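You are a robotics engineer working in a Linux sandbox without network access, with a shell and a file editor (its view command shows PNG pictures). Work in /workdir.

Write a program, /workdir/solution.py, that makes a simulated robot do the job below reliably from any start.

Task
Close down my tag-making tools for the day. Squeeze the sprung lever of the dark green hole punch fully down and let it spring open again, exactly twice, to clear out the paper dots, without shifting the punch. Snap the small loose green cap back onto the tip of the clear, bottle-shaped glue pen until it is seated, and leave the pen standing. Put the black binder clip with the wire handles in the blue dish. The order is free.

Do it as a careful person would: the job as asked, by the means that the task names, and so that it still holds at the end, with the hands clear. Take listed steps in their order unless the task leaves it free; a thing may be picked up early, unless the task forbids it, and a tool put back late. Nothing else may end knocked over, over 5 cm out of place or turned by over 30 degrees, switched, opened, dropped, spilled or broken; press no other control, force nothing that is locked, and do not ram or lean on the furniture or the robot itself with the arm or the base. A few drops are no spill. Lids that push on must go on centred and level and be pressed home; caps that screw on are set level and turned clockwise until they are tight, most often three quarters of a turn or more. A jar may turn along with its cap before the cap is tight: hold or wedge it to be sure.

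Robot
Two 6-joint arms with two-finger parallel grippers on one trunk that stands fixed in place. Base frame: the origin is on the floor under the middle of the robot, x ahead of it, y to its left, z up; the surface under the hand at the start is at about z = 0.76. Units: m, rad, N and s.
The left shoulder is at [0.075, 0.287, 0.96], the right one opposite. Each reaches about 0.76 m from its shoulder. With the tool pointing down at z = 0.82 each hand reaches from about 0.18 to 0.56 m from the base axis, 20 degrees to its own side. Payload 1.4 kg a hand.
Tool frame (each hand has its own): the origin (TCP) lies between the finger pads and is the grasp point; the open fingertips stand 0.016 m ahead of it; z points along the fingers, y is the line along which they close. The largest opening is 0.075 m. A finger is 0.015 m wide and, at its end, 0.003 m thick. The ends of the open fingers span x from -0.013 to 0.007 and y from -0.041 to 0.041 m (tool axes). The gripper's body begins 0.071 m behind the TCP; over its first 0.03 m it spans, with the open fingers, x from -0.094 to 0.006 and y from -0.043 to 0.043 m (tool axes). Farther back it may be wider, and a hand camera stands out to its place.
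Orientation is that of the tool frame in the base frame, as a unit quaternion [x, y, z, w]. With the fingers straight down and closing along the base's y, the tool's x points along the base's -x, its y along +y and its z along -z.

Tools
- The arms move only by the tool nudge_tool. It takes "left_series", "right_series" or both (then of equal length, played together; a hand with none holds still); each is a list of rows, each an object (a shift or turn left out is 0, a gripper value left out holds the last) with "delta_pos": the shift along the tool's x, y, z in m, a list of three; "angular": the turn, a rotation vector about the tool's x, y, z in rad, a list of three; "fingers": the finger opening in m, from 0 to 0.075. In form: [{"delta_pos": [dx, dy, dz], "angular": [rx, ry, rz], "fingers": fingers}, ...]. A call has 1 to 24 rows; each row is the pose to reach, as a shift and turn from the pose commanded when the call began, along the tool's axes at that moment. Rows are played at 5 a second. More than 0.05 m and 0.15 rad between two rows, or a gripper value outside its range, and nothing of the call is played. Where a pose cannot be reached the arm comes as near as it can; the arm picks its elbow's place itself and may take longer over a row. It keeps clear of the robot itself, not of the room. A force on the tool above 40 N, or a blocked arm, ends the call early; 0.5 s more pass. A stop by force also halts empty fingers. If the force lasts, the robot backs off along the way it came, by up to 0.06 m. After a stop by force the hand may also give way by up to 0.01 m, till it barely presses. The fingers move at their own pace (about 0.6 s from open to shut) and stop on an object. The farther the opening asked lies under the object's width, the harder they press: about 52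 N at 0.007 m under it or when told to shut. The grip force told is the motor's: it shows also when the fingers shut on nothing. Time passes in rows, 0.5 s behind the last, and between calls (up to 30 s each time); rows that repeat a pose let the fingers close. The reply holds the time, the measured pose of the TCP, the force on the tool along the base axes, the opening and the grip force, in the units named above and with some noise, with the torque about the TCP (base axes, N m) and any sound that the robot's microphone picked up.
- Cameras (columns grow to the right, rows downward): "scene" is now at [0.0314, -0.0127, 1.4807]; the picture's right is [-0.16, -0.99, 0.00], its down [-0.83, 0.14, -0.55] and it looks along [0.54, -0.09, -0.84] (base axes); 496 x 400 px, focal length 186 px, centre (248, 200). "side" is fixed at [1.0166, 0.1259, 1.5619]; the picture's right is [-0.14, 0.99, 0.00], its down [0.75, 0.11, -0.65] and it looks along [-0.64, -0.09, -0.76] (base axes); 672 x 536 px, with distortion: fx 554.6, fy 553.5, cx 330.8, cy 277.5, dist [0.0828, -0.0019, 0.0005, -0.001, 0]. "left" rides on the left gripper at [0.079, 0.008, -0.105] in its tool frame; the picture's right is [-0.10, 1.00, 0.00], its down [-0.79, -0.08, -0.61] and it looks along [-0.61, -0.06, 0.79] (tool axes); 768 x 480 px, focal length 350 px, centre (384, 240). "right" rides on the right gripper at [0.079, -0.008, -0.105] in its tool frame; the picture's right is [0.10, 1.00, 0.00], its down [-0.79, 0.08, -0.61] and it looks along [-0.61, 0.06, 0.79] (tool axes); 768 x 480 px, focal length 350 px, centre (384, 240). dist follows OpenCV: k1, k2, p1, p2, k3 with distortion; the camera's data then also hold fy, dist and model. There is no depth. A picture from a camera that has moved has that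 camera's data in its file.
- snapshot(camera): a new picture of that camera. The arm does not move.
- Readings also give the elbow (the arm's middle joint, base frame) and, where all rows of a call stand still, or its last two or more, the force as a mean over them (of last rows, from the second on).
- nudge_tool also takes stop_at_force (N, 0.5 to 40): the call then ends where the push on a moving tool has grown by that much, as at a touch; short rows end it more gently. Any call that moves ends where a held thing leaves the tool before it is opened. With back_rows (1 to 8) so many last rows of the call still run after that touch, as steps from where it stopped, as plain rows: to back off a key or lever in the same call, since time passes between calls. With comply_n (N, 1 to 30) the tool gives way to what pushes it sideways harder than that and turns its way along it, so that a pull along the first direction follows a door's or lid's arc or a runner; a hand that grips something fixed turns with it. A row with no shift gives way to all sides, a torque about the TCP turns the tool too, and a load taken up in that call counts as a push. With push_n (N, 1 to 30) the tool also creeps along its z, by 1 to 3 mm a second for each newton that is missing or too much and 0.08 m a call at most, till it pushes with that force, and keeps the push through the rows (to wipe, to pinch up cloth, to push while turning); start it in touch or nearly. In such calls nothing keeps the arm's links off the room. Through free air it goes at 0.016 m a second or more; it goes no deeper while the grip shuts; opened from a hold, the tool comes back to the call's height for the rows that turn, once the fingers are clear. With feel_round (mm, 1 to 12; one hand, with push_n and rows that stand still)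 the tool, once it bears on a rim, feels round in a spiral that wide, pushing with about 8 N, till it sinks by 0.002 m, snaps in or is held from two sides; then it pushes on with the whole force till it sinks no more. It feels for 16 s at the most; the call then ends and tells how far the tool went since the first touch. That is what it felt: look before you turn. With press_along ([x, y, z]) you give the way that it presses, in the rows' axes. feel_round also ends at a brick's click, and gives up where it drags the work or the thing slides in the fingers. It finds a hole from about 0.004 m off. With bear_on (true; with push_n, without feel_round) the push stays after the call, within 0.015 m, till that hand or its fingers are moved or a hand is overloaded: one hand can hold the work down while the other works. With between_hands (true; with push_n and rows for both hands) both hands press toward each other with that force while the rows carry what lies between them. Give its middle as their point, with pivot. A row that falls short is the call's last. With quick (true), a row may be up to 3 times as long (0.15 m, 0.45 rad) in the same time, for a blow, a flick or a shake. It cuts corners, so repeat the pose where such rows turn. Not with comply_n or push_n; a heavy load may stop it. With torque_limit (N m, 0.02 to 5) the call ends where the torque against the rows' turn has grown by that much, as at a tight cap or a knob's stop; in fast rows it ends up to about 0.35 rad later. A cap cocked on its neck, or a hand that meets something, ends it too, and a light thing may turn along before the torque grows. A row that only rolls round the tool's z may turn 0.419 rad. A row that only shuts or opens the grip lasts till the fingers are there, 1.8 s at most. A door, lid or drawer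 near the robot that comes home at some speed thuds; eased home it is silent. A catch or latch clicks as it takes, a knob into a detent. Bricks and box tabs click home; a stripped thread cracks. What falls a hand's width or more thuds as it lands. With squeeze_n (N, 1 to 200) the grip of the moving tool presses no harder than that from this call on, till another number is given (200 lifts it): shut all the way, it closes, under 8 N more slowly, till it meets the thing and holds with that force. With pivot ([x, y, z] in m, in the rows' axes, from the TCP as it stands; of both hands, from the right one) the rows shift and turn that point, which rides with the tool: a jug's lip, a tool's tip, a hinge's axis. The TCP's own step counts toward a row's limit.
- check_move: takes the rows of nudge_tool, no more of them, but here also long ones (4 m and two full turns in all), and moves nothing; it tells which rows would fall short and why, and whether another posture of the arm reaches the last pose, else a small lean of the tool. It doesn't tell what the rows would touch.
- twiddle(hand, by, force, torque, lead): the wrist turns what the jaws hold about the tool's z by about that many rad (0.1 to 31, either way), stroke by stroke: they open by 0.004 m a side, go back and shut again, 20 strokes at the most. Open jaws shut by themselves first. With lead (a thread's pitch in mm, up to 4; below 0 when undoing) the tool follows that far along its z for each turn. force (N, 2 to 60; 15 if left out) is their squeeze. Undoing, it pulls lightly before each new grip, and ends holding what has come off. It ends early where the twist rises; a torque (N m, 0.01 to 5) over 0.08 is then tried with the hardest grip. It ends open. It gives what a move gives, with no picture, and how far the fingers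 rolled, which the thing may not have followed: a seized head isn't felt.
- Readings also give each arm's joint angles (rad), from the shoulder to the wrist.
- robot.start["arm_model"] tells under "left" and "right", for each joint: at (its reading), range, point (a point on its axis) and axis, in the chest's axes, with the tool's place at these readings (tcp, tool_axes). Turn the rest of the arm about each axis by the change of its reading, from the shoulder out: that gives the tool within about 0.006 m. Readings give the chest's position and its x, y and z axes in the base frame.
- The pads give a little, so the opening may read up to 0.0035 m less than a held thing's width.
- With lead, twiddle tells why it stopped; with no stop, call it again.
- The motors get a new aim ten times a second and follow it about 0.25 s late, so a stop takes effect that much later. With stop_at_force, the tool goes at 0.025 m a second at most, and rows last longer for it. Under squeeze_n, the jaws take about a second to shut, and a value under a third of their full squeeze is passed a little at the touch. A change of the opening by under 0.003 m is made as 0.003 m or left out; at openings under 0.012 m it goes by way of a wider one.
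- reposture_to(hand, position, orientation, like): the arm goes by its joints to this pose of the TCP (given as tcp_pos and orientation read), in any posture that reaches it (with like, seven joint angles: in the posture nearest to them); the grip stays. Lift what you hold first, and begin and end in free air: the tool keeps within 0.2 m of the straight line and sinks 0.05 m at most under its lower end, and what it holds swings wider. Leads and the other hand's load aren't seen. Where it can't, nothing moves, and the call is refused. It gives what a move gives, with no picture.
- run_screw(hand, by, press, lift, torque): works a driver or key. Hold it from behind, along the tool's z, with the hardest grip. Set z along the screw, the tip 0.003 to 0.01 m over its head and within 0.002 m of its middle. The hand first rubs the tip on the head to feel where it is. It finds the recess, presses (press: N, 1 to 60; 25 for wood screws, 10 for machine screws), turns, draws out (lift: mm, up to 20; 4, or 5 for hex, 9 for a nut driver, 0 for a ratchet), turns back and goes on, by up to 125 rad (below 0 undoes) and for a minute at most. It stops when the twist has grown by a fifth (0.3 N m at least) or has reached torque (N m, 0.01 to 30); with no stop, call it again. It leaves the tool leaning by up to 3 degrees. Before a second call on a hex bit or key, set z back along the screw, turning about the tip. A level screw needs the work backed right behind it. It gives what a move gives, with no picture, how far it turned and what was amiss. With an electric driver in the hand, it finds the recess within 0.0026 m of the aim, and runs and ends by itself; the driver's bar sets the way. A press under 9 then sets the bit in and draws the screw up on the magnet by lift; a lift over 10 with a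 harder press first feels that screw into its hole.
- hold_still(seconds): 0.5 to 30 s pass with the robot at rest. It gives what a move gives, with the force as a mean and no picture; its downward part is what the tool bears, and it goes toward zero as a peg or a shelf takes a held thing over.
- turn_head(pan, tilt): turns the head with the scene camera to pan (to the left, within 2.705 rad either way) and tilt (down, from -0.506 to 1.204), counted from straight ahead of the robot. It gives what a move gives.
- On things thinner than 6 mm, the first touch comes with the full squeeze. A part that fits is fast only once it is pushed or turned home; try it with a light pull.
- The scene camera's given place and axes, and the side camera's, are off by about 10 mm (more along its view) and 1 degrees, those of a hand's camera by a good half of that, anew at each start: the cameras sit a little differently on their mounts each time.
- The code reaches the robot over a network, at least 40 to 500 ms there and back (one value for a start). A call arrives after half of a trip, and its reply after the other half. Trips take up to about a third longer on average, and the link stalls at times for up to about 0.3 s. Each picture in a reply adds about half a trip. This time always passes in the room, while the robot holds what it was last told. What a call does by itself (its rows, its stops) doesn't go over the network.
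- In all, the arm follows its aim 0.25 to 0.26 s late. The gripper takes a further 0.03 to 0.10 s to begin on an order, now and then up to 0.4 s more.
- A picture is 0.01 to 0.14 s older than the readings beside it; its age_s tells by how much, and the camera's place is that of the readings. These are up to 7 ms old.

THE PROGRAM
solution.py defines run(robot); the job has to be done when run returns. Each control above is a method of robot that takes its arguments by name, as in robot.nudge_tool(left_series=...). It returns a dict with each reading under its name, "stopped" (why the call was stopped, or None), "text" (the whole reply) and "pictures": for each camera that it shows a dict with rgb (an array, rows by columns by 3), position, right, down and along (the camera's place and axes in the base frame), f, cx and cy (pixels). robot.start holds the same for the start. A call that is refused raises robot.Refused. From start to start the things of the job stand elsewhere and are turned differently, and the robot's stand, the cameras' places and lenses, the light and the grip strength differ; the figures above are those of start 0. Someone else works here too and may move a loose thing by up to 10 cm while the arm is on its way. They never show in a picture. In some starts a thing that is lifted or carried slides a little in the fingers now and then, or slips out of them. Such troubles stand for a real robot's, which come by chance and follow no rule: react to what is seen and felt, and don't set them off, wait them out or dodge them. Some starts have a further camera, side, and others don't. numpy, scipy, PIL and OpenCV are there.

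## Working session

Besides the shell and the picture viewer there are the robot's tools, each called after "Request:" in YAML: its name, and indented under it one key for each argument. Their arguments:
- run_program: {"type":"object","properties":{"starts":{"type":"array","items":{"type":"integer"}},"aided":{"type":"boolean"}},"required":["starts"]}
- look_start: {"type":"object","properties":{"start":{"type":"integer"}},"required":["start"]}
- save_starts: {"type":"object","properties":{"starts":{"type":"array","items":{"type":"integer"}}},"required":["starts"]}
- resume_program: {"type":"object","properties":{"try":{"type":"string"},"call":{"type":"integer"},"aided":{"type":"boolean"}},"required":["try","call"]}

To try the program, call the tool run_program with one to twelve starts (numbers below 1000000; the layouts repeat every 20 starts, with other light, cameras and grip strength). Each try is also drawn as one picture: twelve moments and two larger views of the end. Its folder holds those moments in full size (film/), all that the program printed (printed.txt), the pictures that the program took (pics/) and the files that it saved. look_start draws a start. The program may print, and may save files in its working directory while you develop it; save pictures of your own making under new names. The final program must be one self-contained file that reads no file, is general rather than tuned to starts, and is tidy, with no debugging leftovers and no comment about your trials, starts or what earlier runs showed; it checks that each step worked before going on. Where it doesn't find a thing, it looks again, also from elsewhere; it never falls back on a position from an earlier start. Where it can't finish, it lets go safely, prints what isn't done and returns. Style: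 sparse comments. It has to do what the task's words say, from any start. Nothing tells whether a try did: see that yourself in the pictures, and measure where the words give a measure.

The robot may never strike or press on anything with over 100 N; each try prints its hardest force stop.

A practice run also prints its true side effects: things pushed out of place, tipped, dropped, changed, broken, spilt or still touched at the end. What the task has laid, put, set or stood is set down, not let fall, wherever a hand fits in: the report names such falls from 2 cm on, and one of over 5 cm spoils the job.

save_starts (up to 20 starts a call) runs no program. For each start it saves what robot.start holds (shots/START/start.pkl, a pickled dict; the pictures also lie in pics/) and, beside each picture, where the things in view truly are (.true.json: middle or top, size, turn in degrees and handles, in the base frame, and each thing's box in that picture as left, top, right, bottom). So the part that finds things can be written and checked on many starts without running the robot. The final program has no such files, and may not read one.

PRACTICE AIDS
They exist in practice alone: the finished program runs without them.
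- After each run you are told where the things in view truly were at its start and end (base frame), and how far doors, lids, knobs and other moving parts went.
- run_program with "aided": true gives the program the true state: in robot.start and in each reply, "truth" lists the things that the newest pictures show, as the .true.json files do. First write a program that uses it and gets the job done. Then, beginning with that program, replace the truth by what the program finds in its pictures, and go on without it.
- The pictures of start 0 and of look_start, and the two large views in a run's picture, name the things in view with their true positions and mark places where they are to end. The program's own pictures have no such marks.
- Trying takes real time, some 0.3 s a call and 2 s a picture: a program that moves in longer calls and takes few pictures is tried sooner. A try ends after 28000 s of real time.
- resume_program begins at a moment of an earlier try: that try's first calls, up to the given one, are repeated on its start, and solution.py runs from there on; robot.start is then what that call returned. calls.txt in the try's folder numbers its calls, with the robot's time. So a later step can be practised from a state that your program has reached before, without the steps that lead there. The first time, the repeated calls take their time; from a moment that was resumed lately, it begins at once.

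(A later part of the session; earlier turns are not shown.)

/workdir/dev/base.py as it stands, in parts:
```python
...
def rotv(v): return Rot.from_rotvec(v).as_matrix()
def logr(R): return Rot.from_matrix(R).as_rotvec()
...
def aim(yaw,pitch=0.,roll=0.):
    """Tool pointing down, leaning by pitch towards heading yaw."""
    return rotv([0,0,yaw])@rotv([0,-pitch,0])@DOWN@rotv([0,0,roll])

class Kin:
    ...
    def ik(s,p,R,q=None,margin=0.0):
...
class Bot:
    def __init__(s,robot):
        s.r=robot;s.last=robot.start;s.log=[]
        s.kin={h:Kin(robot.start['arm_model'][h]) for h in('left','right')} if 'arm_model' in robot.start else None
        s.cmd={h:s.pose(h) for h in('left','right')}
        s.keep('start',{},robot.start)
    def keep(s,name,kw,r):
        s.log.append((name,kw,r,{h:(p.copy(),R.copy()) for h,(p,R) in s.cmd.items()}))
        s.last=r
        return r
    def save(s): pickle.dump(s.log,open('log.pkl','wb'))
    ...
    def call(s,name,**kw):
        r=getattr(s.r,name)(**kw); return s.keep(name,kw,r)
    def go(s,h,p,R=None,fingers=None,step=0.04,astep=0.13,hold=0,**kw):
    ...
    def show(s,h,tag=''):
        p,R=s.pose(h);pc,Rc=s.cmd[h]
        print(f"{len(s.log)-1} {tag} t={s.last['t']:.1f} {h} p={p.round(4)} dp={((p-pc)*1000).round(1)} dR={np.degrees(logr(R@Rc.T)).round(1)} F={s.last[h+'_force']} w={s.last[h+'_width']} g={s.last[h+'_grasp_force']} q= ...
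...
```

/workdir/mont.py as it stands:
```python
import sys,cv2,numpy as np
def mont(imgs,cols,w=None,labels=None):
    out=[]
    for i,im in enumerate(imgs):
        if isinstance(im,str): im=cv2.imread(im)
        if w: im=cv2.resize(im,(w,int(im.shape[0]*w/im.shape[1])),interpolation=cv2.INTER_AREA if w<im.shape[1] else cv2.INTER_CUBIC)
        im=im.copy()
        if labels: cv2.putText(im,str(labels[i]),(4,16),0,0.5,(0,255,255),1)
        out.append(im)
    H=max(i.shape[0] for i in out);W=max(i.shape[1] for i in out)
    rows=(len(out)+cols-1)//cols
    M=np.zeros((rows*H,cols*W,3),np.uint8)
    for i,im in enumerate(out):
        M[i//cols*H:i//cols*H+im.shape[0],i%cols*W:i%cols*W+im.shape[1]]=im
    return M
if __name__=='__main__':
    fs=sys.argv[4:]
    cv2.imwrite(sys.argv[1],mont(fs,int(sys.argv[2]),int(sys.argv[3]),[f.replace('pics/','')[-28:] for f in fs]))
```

Request:
run_program:
  starts: [0]
  aided: true

```text
start 0: the program ran to its end; ended at 34 s after 31 calls; force stops 0; side effects: none; picture: runs/002_start0/film.png
truly, at the start (base frame, m): punch lever middle [0.333, -0.191, 0.81], turned to -0.0 degrees (shut 0.0, open 22.0); glue pen middle [0.382, -0.062, 0.817], turned -58.0 degrees; binder clip middle [0.433, 0.09, 0.768], turned 45.0 degrees; blue sorting dish middle [0.722, 0.173, 0.776], turned -109.0 degrees; one-hole punch middle [0.322, -0.18, 0.78], turned -135.0 degrees; cap of the glue pen middle [0.481, -0.014, 0.769], turned -135.0 degrees; stapler arm middle [0.461, -0.359, 0.774], turned to -0.0 degrees (shut 0.0, open 7.0); staple magazine middle [0.444, -0.373, 0.774], turned to -0.0 degrees (shut 0.0, open 4.0); rose-gold stapler middle [0.437, -0.382, 0.774], turned -32.0 degrees; cream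 hang card with a checked header middle [0.582, -0.235, 0.762], turned -130.0 degrees; brown kraft card middle [0.475, -0.388, 0.76], turned -101.0 degrees; plain white card middle [0.608, -0.244, 0.76], turned -142.0 degrees; aged tan card middle [0.547, -0.356, 0.761], turned -180.0 degrees; strip of tape backing middle [0.555, -0.381, 0.762], its own corners [[0.557, -0.366, 0.763], [0.546, -0.392, 0.762], [0.552, -0.396, 0.762], [0.564, -0.368, 0.763]], 100% lying open; blue side tab of the game carton middle [0.662, -0.139, 0.772], turned to -0.0 degrees (shut -5.0, open 150.0); windmill postage stamp middle [0.658, -0.266, 0.762], turned -131.0 degrees
truly, at the end (base frame, m): punch lever middle [0.333, -0.191, 0.81], turned to -0.0 degrees (shut 0.0, open 22.0); glue pen middle [0.382, -0.062, 0.817], turned -58.0 degrees; binder clip middle [0.433, 0.09, 0.768], turned 45.0 degrees; blue sorting dish middle [0.722, 0.173, 0.776], turned -109.0 degrees; rose-gold stapler middle [0.437, -0.382, 0.774], turned -32.0 degrees; staple magazine middle [0.444, -0.373, 0.774], turned to -0.0 degrees (shut 0.0, open 4.0); stapler arm middle [0.461, -0.359, 0.774], turned to -0.0 degrees (shut 0.0, open 7.0); brown kraft card middle [0.475, -0.388, 0.76], turned -101.0 degrees; pale yellow card middle [0.456, -0.495, 0.76], turned -141.0 degrees; one-hole punch middle [0.322, -0.18, 0.78], turned -135.0 degrees; art brush middle [0.35, -0.612, 0.765], turned -45.0 degrees; cap of the glue pen middle [0.481, -0.014, 0.769], turned -135.0 degrees; cut-out tea card middle [0.488, -0.555, 0.764], turned -149.0 degrees; blank manila tag middle [0.856, 0.064, 0.76], turned -129.0 degrees; narrow dust flap of the white box middle [0.553, -0.515, 0.81], turned to -0.0 degrees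 (shut 155.0, open 0.0); aged tan card middle [0.547, -0.356, 0.761], turned -180.0 degrees
truly, parts that move: punch lever turns from 0 (shut) to 22 (open) degrees: -0 at the start, -0 to -0 on the way, -0 at the end; stapler arm turns from 0 (shut) to 7 (open) degrees: -0 at the start, -0 to -0 on the way, -0 at the end; staple magazine turns from 0 (shut) to 4 (open) degrees: -0 at the start, -0 to -0 on the way, -0 at the end; blue side tab of the game carton turns from -5 (shut) to 150 (open) degrees: -0 at the start, -0 to -0 on the way, -0 at the end; narrow dust flap of the white box turns from 155 (shut) to 0 (open) degrees: -0 at the start, -0 to -0 on the way, -0 at the end; barcode flap of the game carton turns from -5 (shut) to 150 (open) degrees: -0 at the start, -0 to -0 on the way, -0 at the end
res'])
4  t=3.9 right p=[ 0.3207 -0.1774  0.8839] dp=[0.7 2.6 3.9] dR=[ 0.4 -0.6 -0.2] F=[-0.3, 1.4, 3.2] w=0.075 g=0.0 q=[0.419 0.279 1.894 0.956 1.567 0.122] pics=[]
6  t=6.2 right p=[ 0.3106 -0.1889  0.8703] dp=[0.6 1.1 0.3] dR=[-0.2  0.  -0.1] F=[0.9, 1.6, 1.2] w=0.075 g=0.1 q=[ 0.353 -0.148  2.443  0.391  1.365 -0.398] pics=[]
8  t=9.9 right p=[ 0.3177 -0.1803  0.8703] dp=[-2.3 -0.3  0.3] dR=[-0.3 -0.1  0.7] F=[-5.2, -1.6, -0.7] w=0.075 g=0.1 q=[0.3   0.206 2.047 0.888 1.578 1.087] pics=[]
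10  t=12.4 right p=[ 0.2984 -0.2495  0.9459] dp=[-1.6  0.5 -4.1] dR=[-0.3  0.5  0.1] F=[-1.2, 0.9, -2.7] w=0.075 g=0.0 q=[0.18  0.075 1.885 1.192 1.574 0.178] pics=[]
11  t=14.0 right p=[ 0.2984 -0.4001  0.9498] dp=[-1.6 -0.1 -0.2] dR=[-0.6 -0.5 -0. ] F=[-4.4, 2.6, -1.9] w=0.075 g=0.0 q=[-0.337  0.103  1.836  1.194  1.58  -0.337] pics=[]
12  t=15.9 left p=[0.43   0.0918 0.9249] dp=[0.  1.8 4.9] dR=[-0.2 -0.2  0.4] F=[-9.5, 6.8, -1.8] w=0.075 g=0.1 q=[0.511 0.84  0.857 1.44  1.571 0.017] pics=[]
14  t=17.6 left p=[0.4329 0.0892 0.8062] dp=[ 2.9 -0.8  6.2] dR=[-0.4 -0.6  0.4] F=[5.6, -2.7, 0.5] w=0.075 g=0.0 q=[0.513 0.911 1.201 1.018 1.571 0.019] pics=[]
16  t=19.2 left p=[0.4603 0.029  0.8123] dp=[-19.7  39.   -7.7] dR=[ 0.1 -0.   2.3] F=[2.2, -0.6, 0.4] w=0.075 g=0.1 q=[0.593 1.358 0.307 1.478 1.573 0.031] pics=[]
18  t=21.1 left p=[0.4575 0.027  0.7934] dp=[-17.5  37.   -6.6] dR=[-0.5 -0.5  2. ] F=[3.0, -0.2, -0.5] w=0.075 g=0.0 q=[0.604 0.705 1.679 0.246 1.587 0.037] pics=[]
20  t=23.0 left p=[0.4253 0.0664 0.9038] dp=[-24.7  36.4 -16.2] dR=[0.6 0.9 2.2] F=[2.1, -2.6, -1.5] w=0.075 g=0.1 q=[ 0.55   0.387  1.693  0.59   1.471 -0.187] pics=[]
22  t=24.9 left p=[ 0.3625 -0.0248  0.9165] dp=[-19.5  37.2  -3.5] dR=[0.2 0.2 1.8] F=[-6.8, 7.4, -1.4] w=0.075 g=0.1 q=[0.817 1.    0.593 1.552 1.571 0.049] pics=[]
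24  t=26.2 left p=[ 0.3652 -0.0277  0.8946] dp=[-16.8  34.3  -5.4] dR=[-0.3 -0.2  1.8] F=[2.4, -2.1, 0.3] w=0.075 g=0.1 q=[0.817 0.983 0.714 1.438 1.571 0.049] pics=[]
26  t=28.5 left p=[ 0.3527 -0.0173  0.8894] dp=[-17.3  32.7 -10.6] dR=[0.3 0.5 2.2] F=[4.3, -3.6, 0.1] w=0.075 g=0.1 q=[0.838 0.257 2.016 0.18  1.618 0.061] pics=[]
28  t=30.4 left p=[ 0.3398 -0.0066  0.9435] dp=[-20.2  33.4  -6.5] dR=[-0.2 -0.6  1.8] F=[-4.3, 6.4, -2.8] w=0.075 g=0.1 q=[0.834 0.438 1.424 0.97  1.595 0.059] pics=[]
30  t=33.6 left p=[0.6206 0.2236 0.8759] dp=[-29.4  43.6  -4.1] dR=[0.4 0.  2. ] F=[-11.9, 2.1, -1.0] w=0.075 g=0.1 q=[ 0.134  0.843  1.114  0.586  1.559 -0.031] pics=[]
```

```bash
cd /workdir; ls -R runs | head -70; head -c 5000 runs/002_start0/printed.txt; cat runs/002_start0/calls.txt | cut -c1-250 | head -40
```

```text
runs:
002_start0

runs/002_start0:
calls.txt
film
film.png
log.pkl
pics
printed.txt
solution.py

runs/002_start0/film:
00_0s.png
01_2s.png
02_2s.png
03_10s.png
04_16s.png
05_16s.png
06_21s.png
07_21s.png
08_26s.png
09_34s.png
10_34s.png
11_34s.png

runs/002_start0/pics:
000_left.json
000_left.png
000_right.json
000_right.png
000_scene.json
000_scene.png
000_side.json
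000_side.png
002_left.json
002_left.png
003_scene.json
003_scene.png
005_right.json
005_right.png
007_right.json
007_right.png
010_right.json
010_right.png
015_left.json
015_left.png
017_left.json
017_left.png
019_left.json
019_left.png
022_left.json
022_left.png
024_left.json
024_left.png
026_left.json
026_left.png
029_left.json
029_left.png
031_left.json
031_left.png
033_left.json
033_left.png
036_left.json
036_left.png
/workdir/runs/002_start0 <class 'list'>
[{'name': 'punch lever', 'centre': [0.333, -0.191, 0.81], 'moves': 'turns', 'axis': [0.71, 0.71, 0.0], 'pivot': [0.296, -0.155, 0.794], 'now': -0.0, 'shut_open': [0.0, 22.0]}, {'name': 'glue pen', 'centre': [0.382, -0.062, 0.817], 'size': [0.036, 0.029, 0.114], 'yaw': -58.0, 'tilt': 0, 'foot_top_z': [0.76, 0.873]}, {'name': 'binder clip', 'centre': [0.433, 0.09, 0.768], 'size': [0.032, 0.053, 0.017], 'yaw': 45.0, 'tilt': 0, 'foot_top_z': [0.76, 0.777]}, {'name': 'blue sorting dish', 'centre': [0.722, 0.173, 0.776], 'size': [0.112, 0.109, 0.033], 'yaw': -109.0, 'tilt': 0, 'foot_top_z': [0.76, 0
1  t=1.7 left p=[0.2815 0.2499 0.9797] dp=[ 1.5 -0.1 -0.3] dR=[0.2 0.1 0.3] F=[4.5, -2.4, 2.1] w=0.075 g=0.1 q=[ 0.188 -0.005  1.833  1.316  1.576  0.194] pics=[]
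t: 1.7
left_tcp_pos: [0.2815, 0.2499, 0.9797]
left_orientation: [-0.003, 1.0, 0.002, -0.001]
left_force: [4.5, -2.4, 2.1]
left_torque: [0.08, 0.07, 0.07]
left_width: 0.075
left_grasp_force: 0.1
left_joint angles: [0.188, -0.005, 0.0, 1.833, 1.316, 1.576, 0.194]
left_elbow: [0.0779, 0.297, 1.2238]
right_tcp_pos: [0.3042, -0.1351, 0.985]
right_orientation: [-0.001, 1.0, 0.004, 0.0]
right_force: [-0.4, -1.1, 0.2]
right_torque: [0.05, -0.05, 0.01]
right_width: 0.075
right_grasp_force: 0.2
right_joint angles: [0.517, 0.225, 0.0, 1.555, 1.358, 1.564, 0.515]
right_elbow: [0.129, -0.2609, 1.2171]
left joints allow a turn about the tool's z of: [2.443, -1.92]
chest position: [-0.0, 0.0001, 0.9601]
chest axes: [[1.0, 0.0, 0.0], [0.0, 1.0, 0.0], [0.0, 0.0, 1.0]]
head pan, tilt: [-0.162, 0.991]
taken
dict_keys(['stopped', 'text', 'taken', 'truth', 'pictures'])
4  t=3.9 right p=[ 0.3207 -0.1774  0.8839] dp=[0.7 2.6 3.9] dR=[ 0.4 -0.6 -0.2] F=[-0.3, 1.4, 3.2] w=0.075 g=0.0 q=[0.419 0.279 1.894 0.956 1.567 0.122] pics=[]
6  t=6.2 right p=[ 0.3106 -0.1889  0.8703] dp=[0.6 1.1 0.3] dR=[-0.2  0.  -0.1] F=[0.9, 1.6, 1.2] w=0.075 g=0.1 q=[ 0.353 -0.148  2.443  0.391  1.365 -0.398] pics=[]
8  t=9.9 right p=[ 0.3177 -0.1803  0.8703] dp=[-2.3 -0.3  0.3] dR=[-0.3 -0.1  0.7] F=[-5.2, -1.6, -0.7] w=0.075 g=0.1 q=[0.3   0.206 2.047 0.888 1.578 1.087] pics=[]
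10  t=12.4 right p=[ 0.2984 -0.2495  0.9459] dp=[-1.6  0.5 -4.1] dR=[-0.3  0.5  0.1] F=[-1.2, 0.9, -2.7] w=0.075 g=0.0 q=[0.18  0.075 1.885 1.192 1.574 0.178] pics=[]
11  t=14.0 right p=[ 0.2984 -0.4001  0.9498] dp=[-1.6 -0.1 -0.2] dR=[-0.6 -0.5 -0. ] F=[-4.4, 2.6, -1.9] w=0.075 g=0.0 q=[-0.337  0.103  1.836  1.194  1.58  -0.337] pics=[]
12  t=15.9 left p=[0.43   0.0918 0.9249] dp=[0.  1.8 4.9] dR=[-0.2 -0.2  0.4] F=[-9.5, 6.8, -1.8] w=0.075 g=0.1 q=[0.511 0.84  0.857 1.44  1.571 0.017] pics=[]
14  t=17.6 left p=[0.4329 0.0892 0.8062] dp=[ 2.9 -0.8  6.2] dR=[-0.4 -0.6  0.4] F=[5.6, -2.7, 0.5] w=0.075 g=0.0 q=[0.513 0.911 1.201 1.018 1.571 0.019] pics=[]
16  t=19.2 left p=[0.4603 0.029  0.8123] dp=[-19.7  39.   -7.7] dR=[ 0.1 -0.   2.3] F=[2.2, -0.6, 0.4] w=0.075 g=0.1 q=[0.593 1.358 0.307 1.478 1.573 0.031] pics=[]
18  t=21.1 left p=[0.4575 0.027  0.7934] dp=[-17.5  37.   -6.6] dR=[-0.5 -0.5  2. ] F=[3.0, -0.2, -0.5] w=0.075 g=0.0 q=[0.604 0.705 1.679 0.246 1.587 0.037] pics=[]
20  t=23.0 left p=[0.4253 0.0664 0.9038] dp=[-24.7  36.4 -16.2] dR=[0.6 0.9 2.2] F=[2.1, -2.6, -1.5] w=0.075 g=0.1 q=[ 0.55   0.387  1.693  0.59   1.471 -0.187] pics=[]
22  t=24.9 left p=[ 0.3625 -0.0248  0.9165] dp=[-19.5  37.2  -3.5] dR=[0.2 0.2 1.8] F=[-6.8, 7.4, -1.4] w=0.075 g=0.1 q=[0.817 1.    0.593 1.552 1.571 0.049] pics=[]
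24  t=26.2 left p=[ 0.3652 -0.0277  0.8946] dp=[-16.8  34.3  -5.4] dR=[-0.3 -0.2  1.8] F=[2.4, -2.1, 0.3] w=0.075 g=0.1 q=[0.817 0.983 0.714 1.438 1.571 0.049] pics=[]
26  t=28.5 left p=[ 0.3527 -0.0173  0.8894] dp=[-17.3  32.7 -10.6] dR=[0.3 0.5 2.2] F=[4.3, -3.6, 0.1] w=0.075 g=0.1 q=[0.838 0.257 2.016 0.18  1.618 0.061] pics=[]
28  t=30.4 left p=[ 0.3398 -0.0066  0.9435] dp=[-20.2  33.4  -6.5] dR=[-0.2 -0.6  1.8] F=[-4.3, 6.4, -2.8] w=0.075 g=0.1 q=[0.834 0.438 1.424 0.97  1.595 0.059] pics=[]
30  t=33.6 left p=[0.6206 0.2236 0.8759] dp=[-29.4  43.6  -4.1] dR=[0.4 0.  2. ] F=[-11.9, 2.1, -1.0] w=0.075 g=0.1 q=[ 0.134  0.843  1.114  0.586  1.559 -0.031] pics=[]
1 1.7 s nudge_tool
2 1.9 s snapshot
3 2.4 s snapshot
4 3.9 s nudge_tool
5 4.1 s snapshot
6 6.2 s nudge_tool
7 6.4 s snapshot
8 9.9 s nudge_tool
9 10.2 s snapshot
10 12.4 s nudge_tool
11 14.0 s nudge_tool
12 15.9 s nudge_tool
13 16.2 s snapshot
14 17.6 s nudge_tool
15 17.9 s snapshot
16 19.2 s nudge_tool
17 19.4 s snapshot
18 21.1 s nudge_tool
19 21.4 s snapshot
20 23.0 s nudge_tool
21 23.2 s snapshot
22 24.9 s nudge_tool
23 25.1 s snapshot
24 26.2 s nudge_tool
25 26.4 s snapshot
26 28.5 s nudge_tool
27 28.7 s snapshot
28 30.4 s nudge_tool
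29 30.7 s snapshot
30 33.6 s nudge_tool
31 33.8 s snapshot
```

```bash
cd /workdir; R=runs/002_start0/pics; python3 mont.py v/a.png 2 768 $R/{005,007,010}_right.png $R/{015,017,019}_left.png; python3 mont.py v/b.png 2 768 $R/{022,024,026,029,031,036}_left.png
```

```text
(no output)
```

View /workdir/v/a.png

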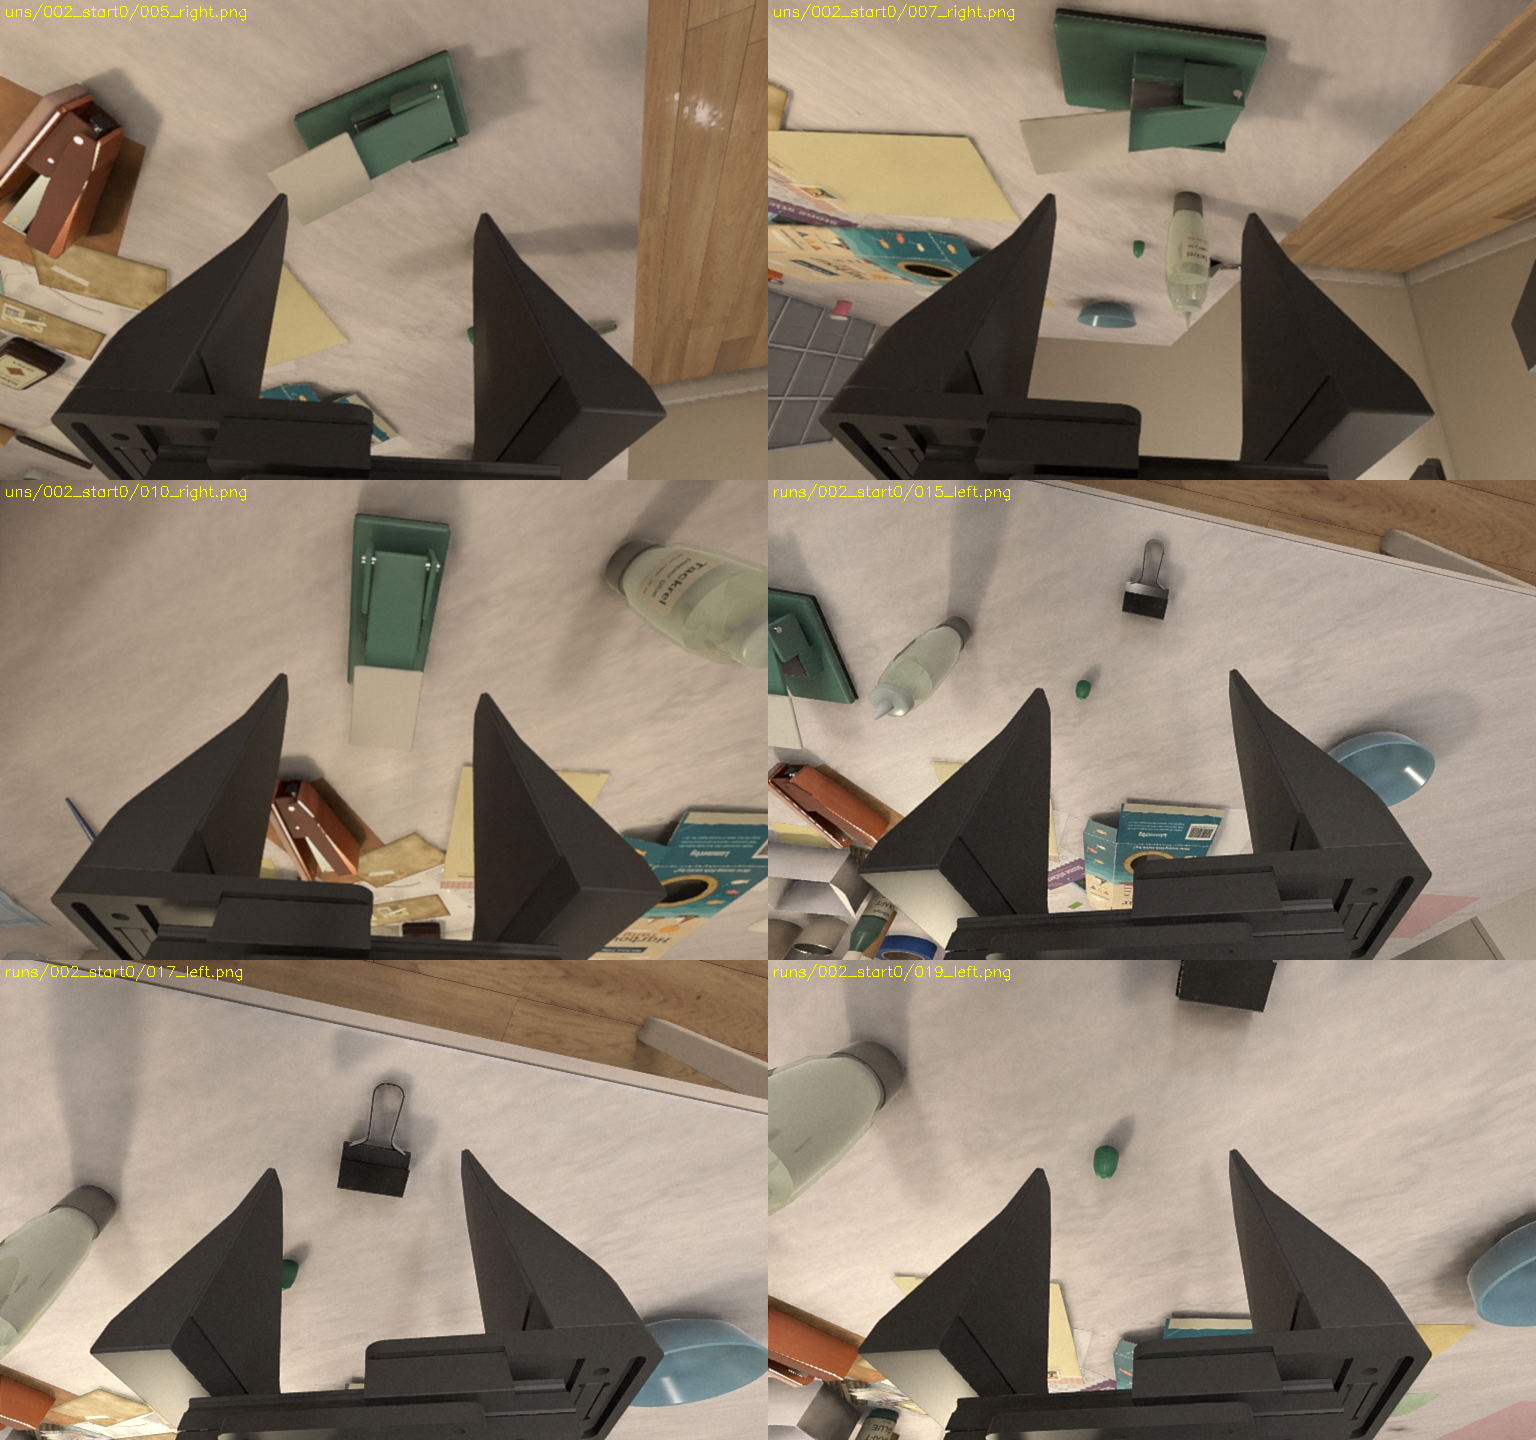

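View /workdir/v/b.png

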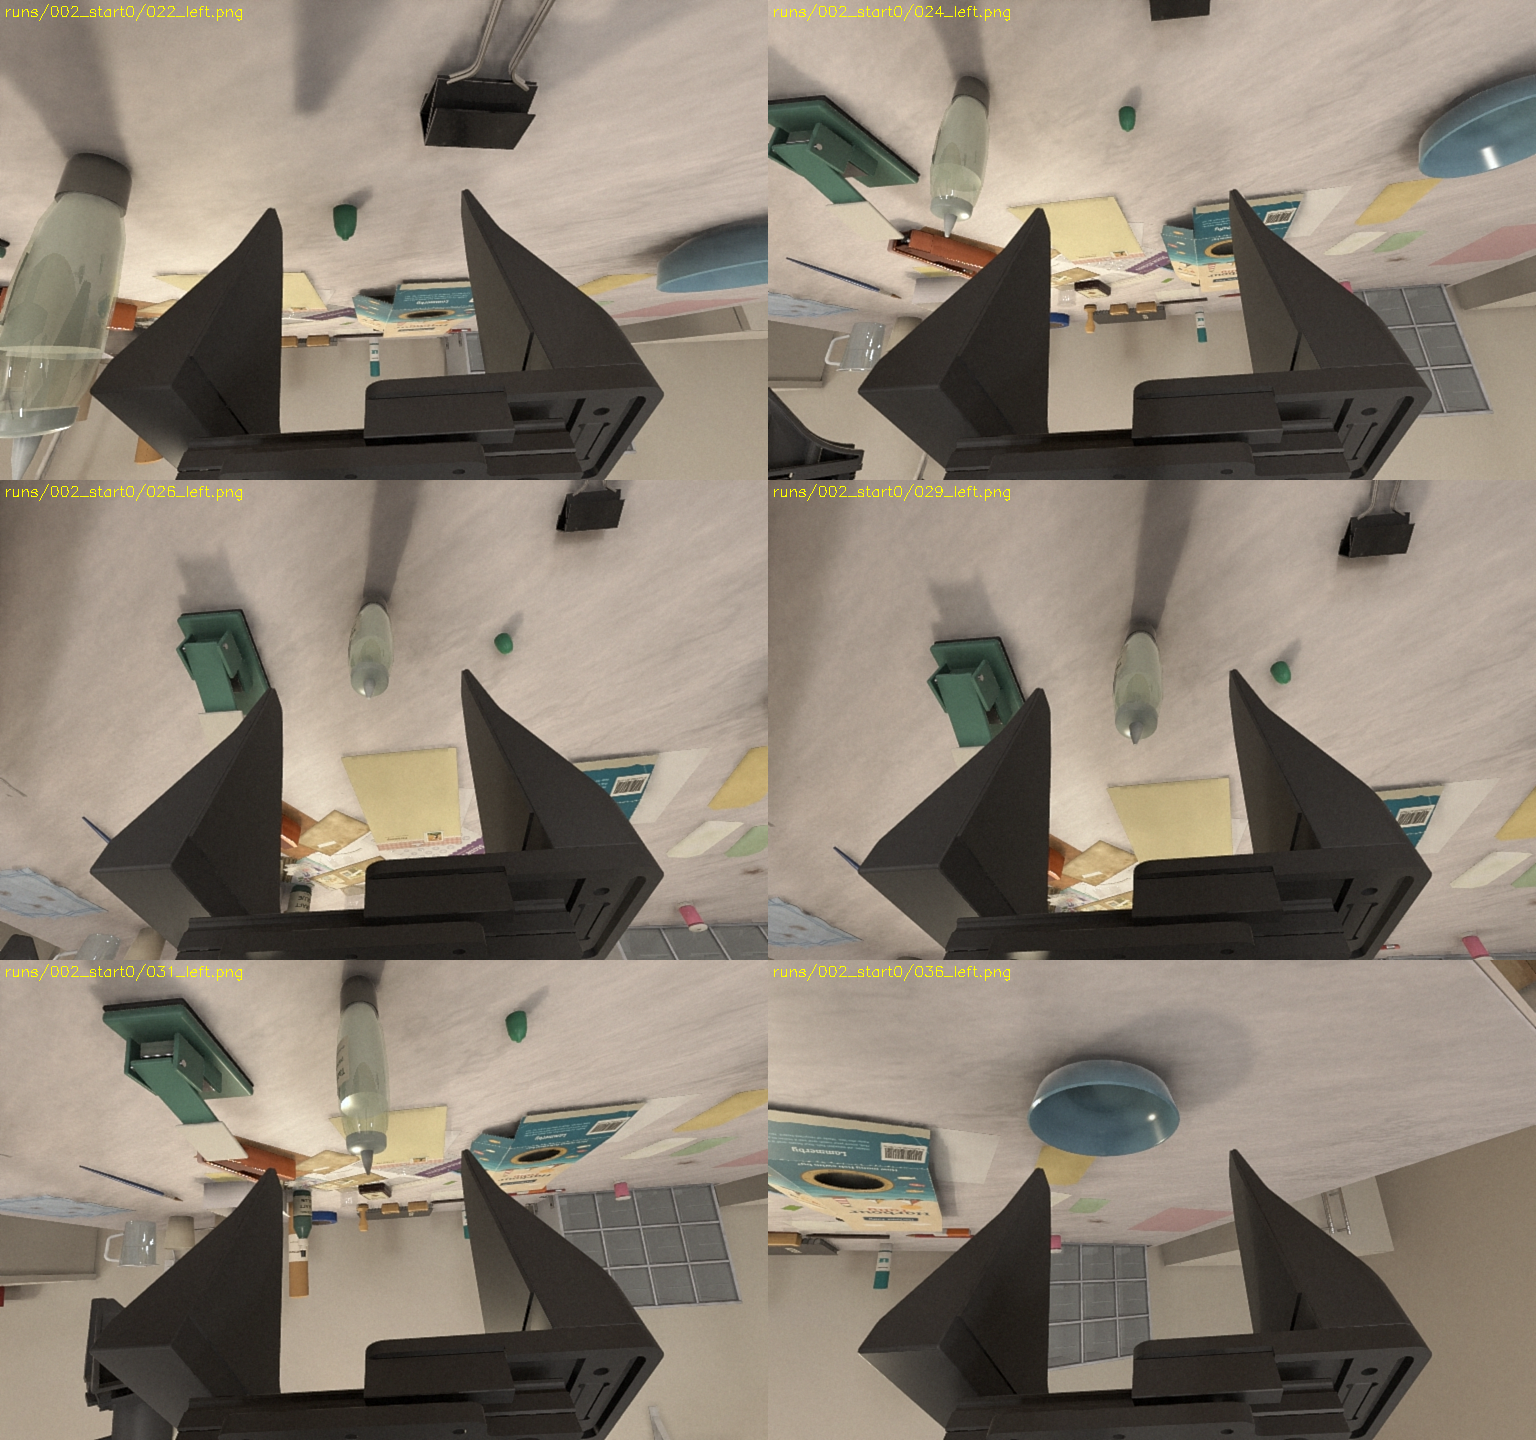

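```bash
cd /workdir; cat > crop.py <<'E'
import sys,cv2,numpy as np
from mont import mont
# crop.py out cols  file:x:y:half ...
out=[]
S=int(sys.argv[3])
for a in sys.argv[4:]:
    f,x,y,h=a.split(':');x,y,h=int(x),int(y),int(h)
    im=cv2.copyMakeBorder(cv2.imread(f),300,300,300,300,cv2.BORDER_CONSTANT)
    out.append(cv2.resize(im[y+300-h:y+300+h,x+300-h:x+300+h],(S,S),interpolation=cv2.INTER_CUBIC))
cv2.imwrite(sys.argv[1],mont(out,int(sys.argv[2])))
E
R=runs/002_start0/pics; python3 crop.py v/a.png 3 480 $R/022_left.png:345:220:30 $R/022_left.png:40:420:70 $R/031_left.png:365:180:45 $R/029_left.png:368:240:45 $R/007_right.png:390:90:130 $R/022_left.png:480:90:80
cat > dev/reach.py <<'E'
import sys;sys.path.insert(0,'dev')
from base import *
d=pickle.load(open('shots/0/start.pkl','rb'))
k=Kin(d['arm_model']['left'])
print(k.lim)
for z in (0.775,0.80,0.85,0.88,0.92,0.96,1.0,1.05):
    s=''
    for pitch in(-0.5,-0.25,0,0.2,0.4,0.6,0.8,1.0):
        ok=[]
        q=None
        for r in np.arange(0.1,0.85,0.01):
            q1,e=k.ik(np.array([0.06+r,0.3,z]),aim(0,pitch),q,0.03)
            if e<1e-3: ok.append(r);q=q1
        s+=f' | {pitch}: {min(ok):.2f}-{max(ok):.2f}' if ok else ' | -'
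    print(z,s)
E
python3 dev/reach.py
```

```text
[[-2.58309  3.01942]
 [-1.53589  2.05949]
 [ 0.03491  3.05433]
 [-1.53589  1.53589]
 [ 0.03491  3.10669]
 [-2.05949  2.05949]]
0.775  | -0.5: 0.10-0.35 | -0.25: 0.10-0.42 | 0: 0.10-0.49 | 0.2: 0.10-0.53 | 0.4: 0.15-0.58 | 0.6: 0.21-0.63 | 0.8: 0.26-0.67 | 1.0: 0.29-0.71
0.8  | -0.5: 0.10-0.34 | -0.25: 0.10-0.42 | 0: 0.10-0.48 | 0.2: 0.10-0.53 | 0.4: 0.13-0.58 | 0.6: 0.19-0.63 | 0.8: 0.25-0.67 | 1.0: 0.30-0.71
0.85  | -0.5: 0.10-0.31 | -0.25: 0.10-0.39 | 0: 0.10-0.47 | 0.2: 0.10-0.52 | 0.4: 0.10-0.57 | 0.6: 0.10-0.62 | 0.8: 0.19-0.67 | 1.0: 0.28-0.71
0.88  | -0.5: 0.10-0.28 | -0.25: 0.10-0.37 | 0: 0.10-0.46 | 0.2: 0.10-0.51 | 0.4: 0.10-0.56 | 0.6: 0.10-0.61 | 0.8: 0.13-0.66 | 1.0: 0.23-0.70
0.92  | -0.5: 0.10-0.23 | -0.25: 0.10-0.34 | 0: 0.10-0.43 | 0.2: 0.10-0.49 | 0.4: 0.10-0.55 | 0.6: 0.10-0.60 | 0.8: 0.11-0.65 | 1.0: 0.17-0.70
0.96  | - | -0.25: 0.10-0.27 | 0: 0.10-0.40 | 0.2: 0.10-0.47 | 0.4: 0.10-0.53 | 0.6: 0.10-0.58 | 0.8: 0.10-0.63 | 1.0: 0.14-0.68
1.0  | - | - | 0: 0.11-0.34 | 0.2: 0.10-0.44 | 0.4: 0.10-0.50 | 0.6: 0.10-0.56 | 0.8: 0.10-0.62 | 1.0: 0.11-0.67
1.05  | - | - | - | 0.2: 0.16-0.36 | 0.4: 0.11-0.46 | 0.6: 0.10-0.53 | 0.8: 0.10-0.59 | 1.0: 0.10-0.64
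```

View /workdir/v/a.png

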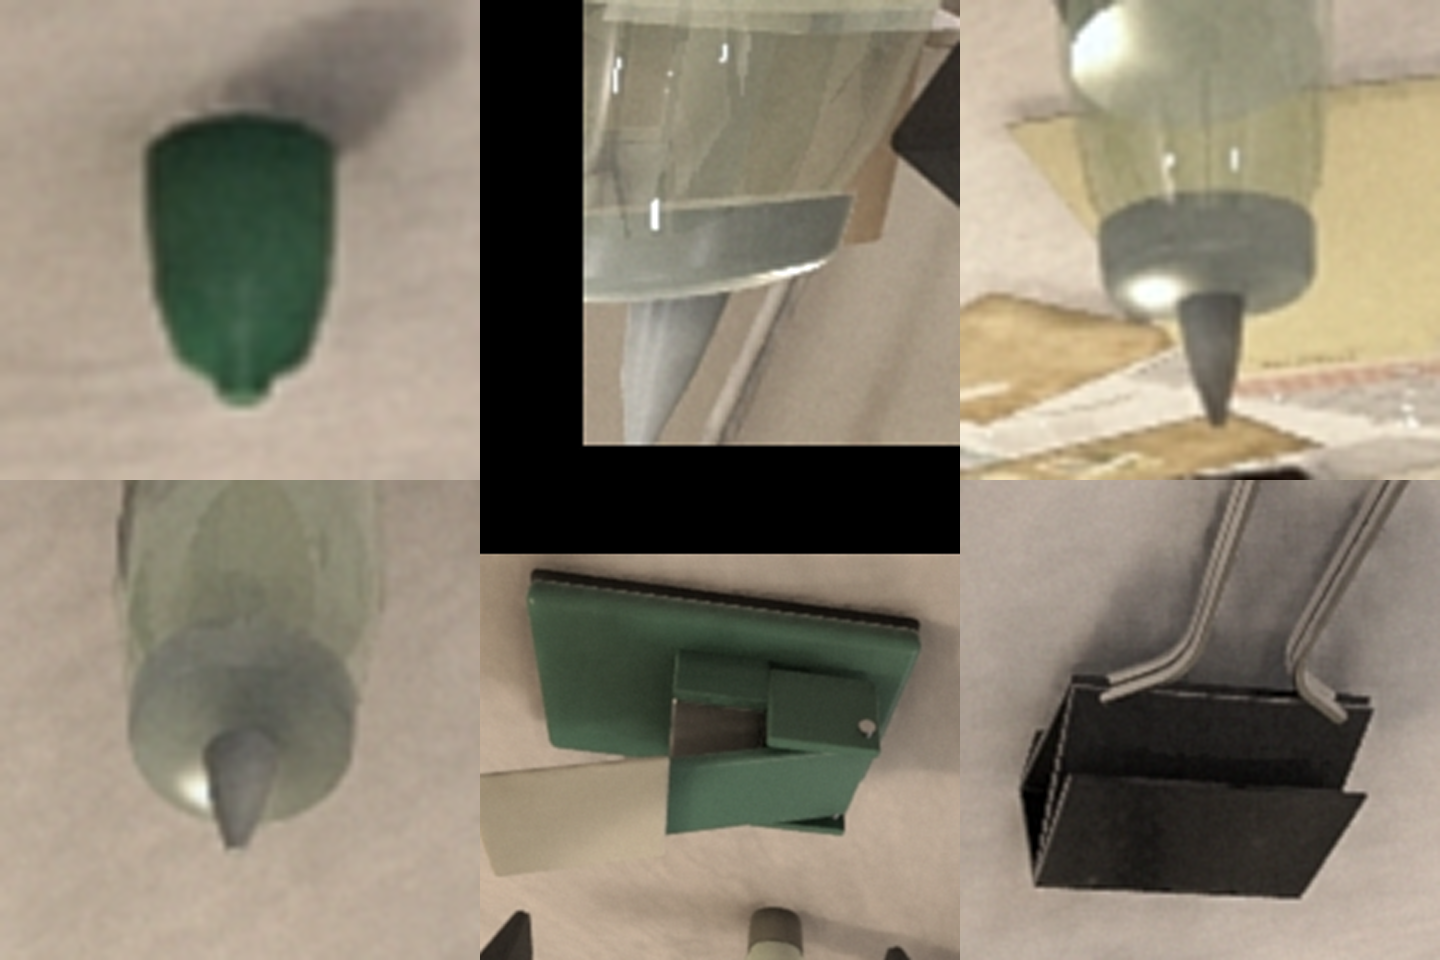

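```bash
cd /workdir; python3 - <<'E'
s=open('dev/base.py').read()
s=s.replace("""        s.last=r
        return r""","""        if 'left_tcp_pos' in r: s.last=r
        return r""")
s=s.replace("s.log.append((name,kw,r,{h:(p.copy(),R.copy()) for h,(p,R) in s.cmd.items()}))","s.log.append((name,kw,r,{h:(p.copy(),R.copy()) for h,(p,R) in s.cmd.items()}))")
s+='''
    def heading(s,h,p): return np.arctan2(p[1]-(0.3 if h=='left' else -0.3),p[0]-0.06)
    def ok(s,h,p,R):
        k=s.kin[h];return k.ik(np.array(p,float),R,s.q(h),0.05)[1]<5e-4
    def path_ok(s,h,p,R):
        p0,R0=s.cmd[h];w=logr(R0.T@R)
        return all(s.ok(h,p0+(np.array(p)-p0)*t,R0@rotv(w*t)) for t in(0.2,0.4,0.6,0.8,1))
'''
open('dev/base.py','w').write(s)
E
cat > dev/exp2.py <<'E'
def run(robot):
    b=Bot(robot)
    rng=np.random.default_rng(1)
    park={'left':[0.25,0.48,0.99],'right':[0.25,-0.48,0.99]}
    try:
        for h in park:
            b.go(h,park[h],aim(b.heading(h,park[h])*0.5,0.1)); b.show(h)
        b.call('turn_head',pan=0.0,tilt=1.0)
        b.call('snapshot',camera='scene')
        for h,sg in(('left',1),('right',-1)):
            n=0
            while n<26:
                p=np.array([rng.uniform(0.26,0.58),rng.uniform(-0.15,0.15)+sg*0.04,rng.uniform(0.91,1.02)])
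                R=aim(b.heading(h,p)+rng.uniform(-0.4,0.4),rng.uniform(-0.2,0.6),rng.uniform(-0.5,0.5))
                if not b.path_ok(h,p,R): continue
                n+=1
                b.go(h,p,R,hold=2); b.show(h); b.call('snapshot',camera=h)
            b.go(h,park[h],aim(b.heading(h,park[h])*0.5,0.1)); b.show(h)
    finally:
        b.save()
E
cat dev/base.py dev/exp2.py > solution.py
```

```text
(no output)
```

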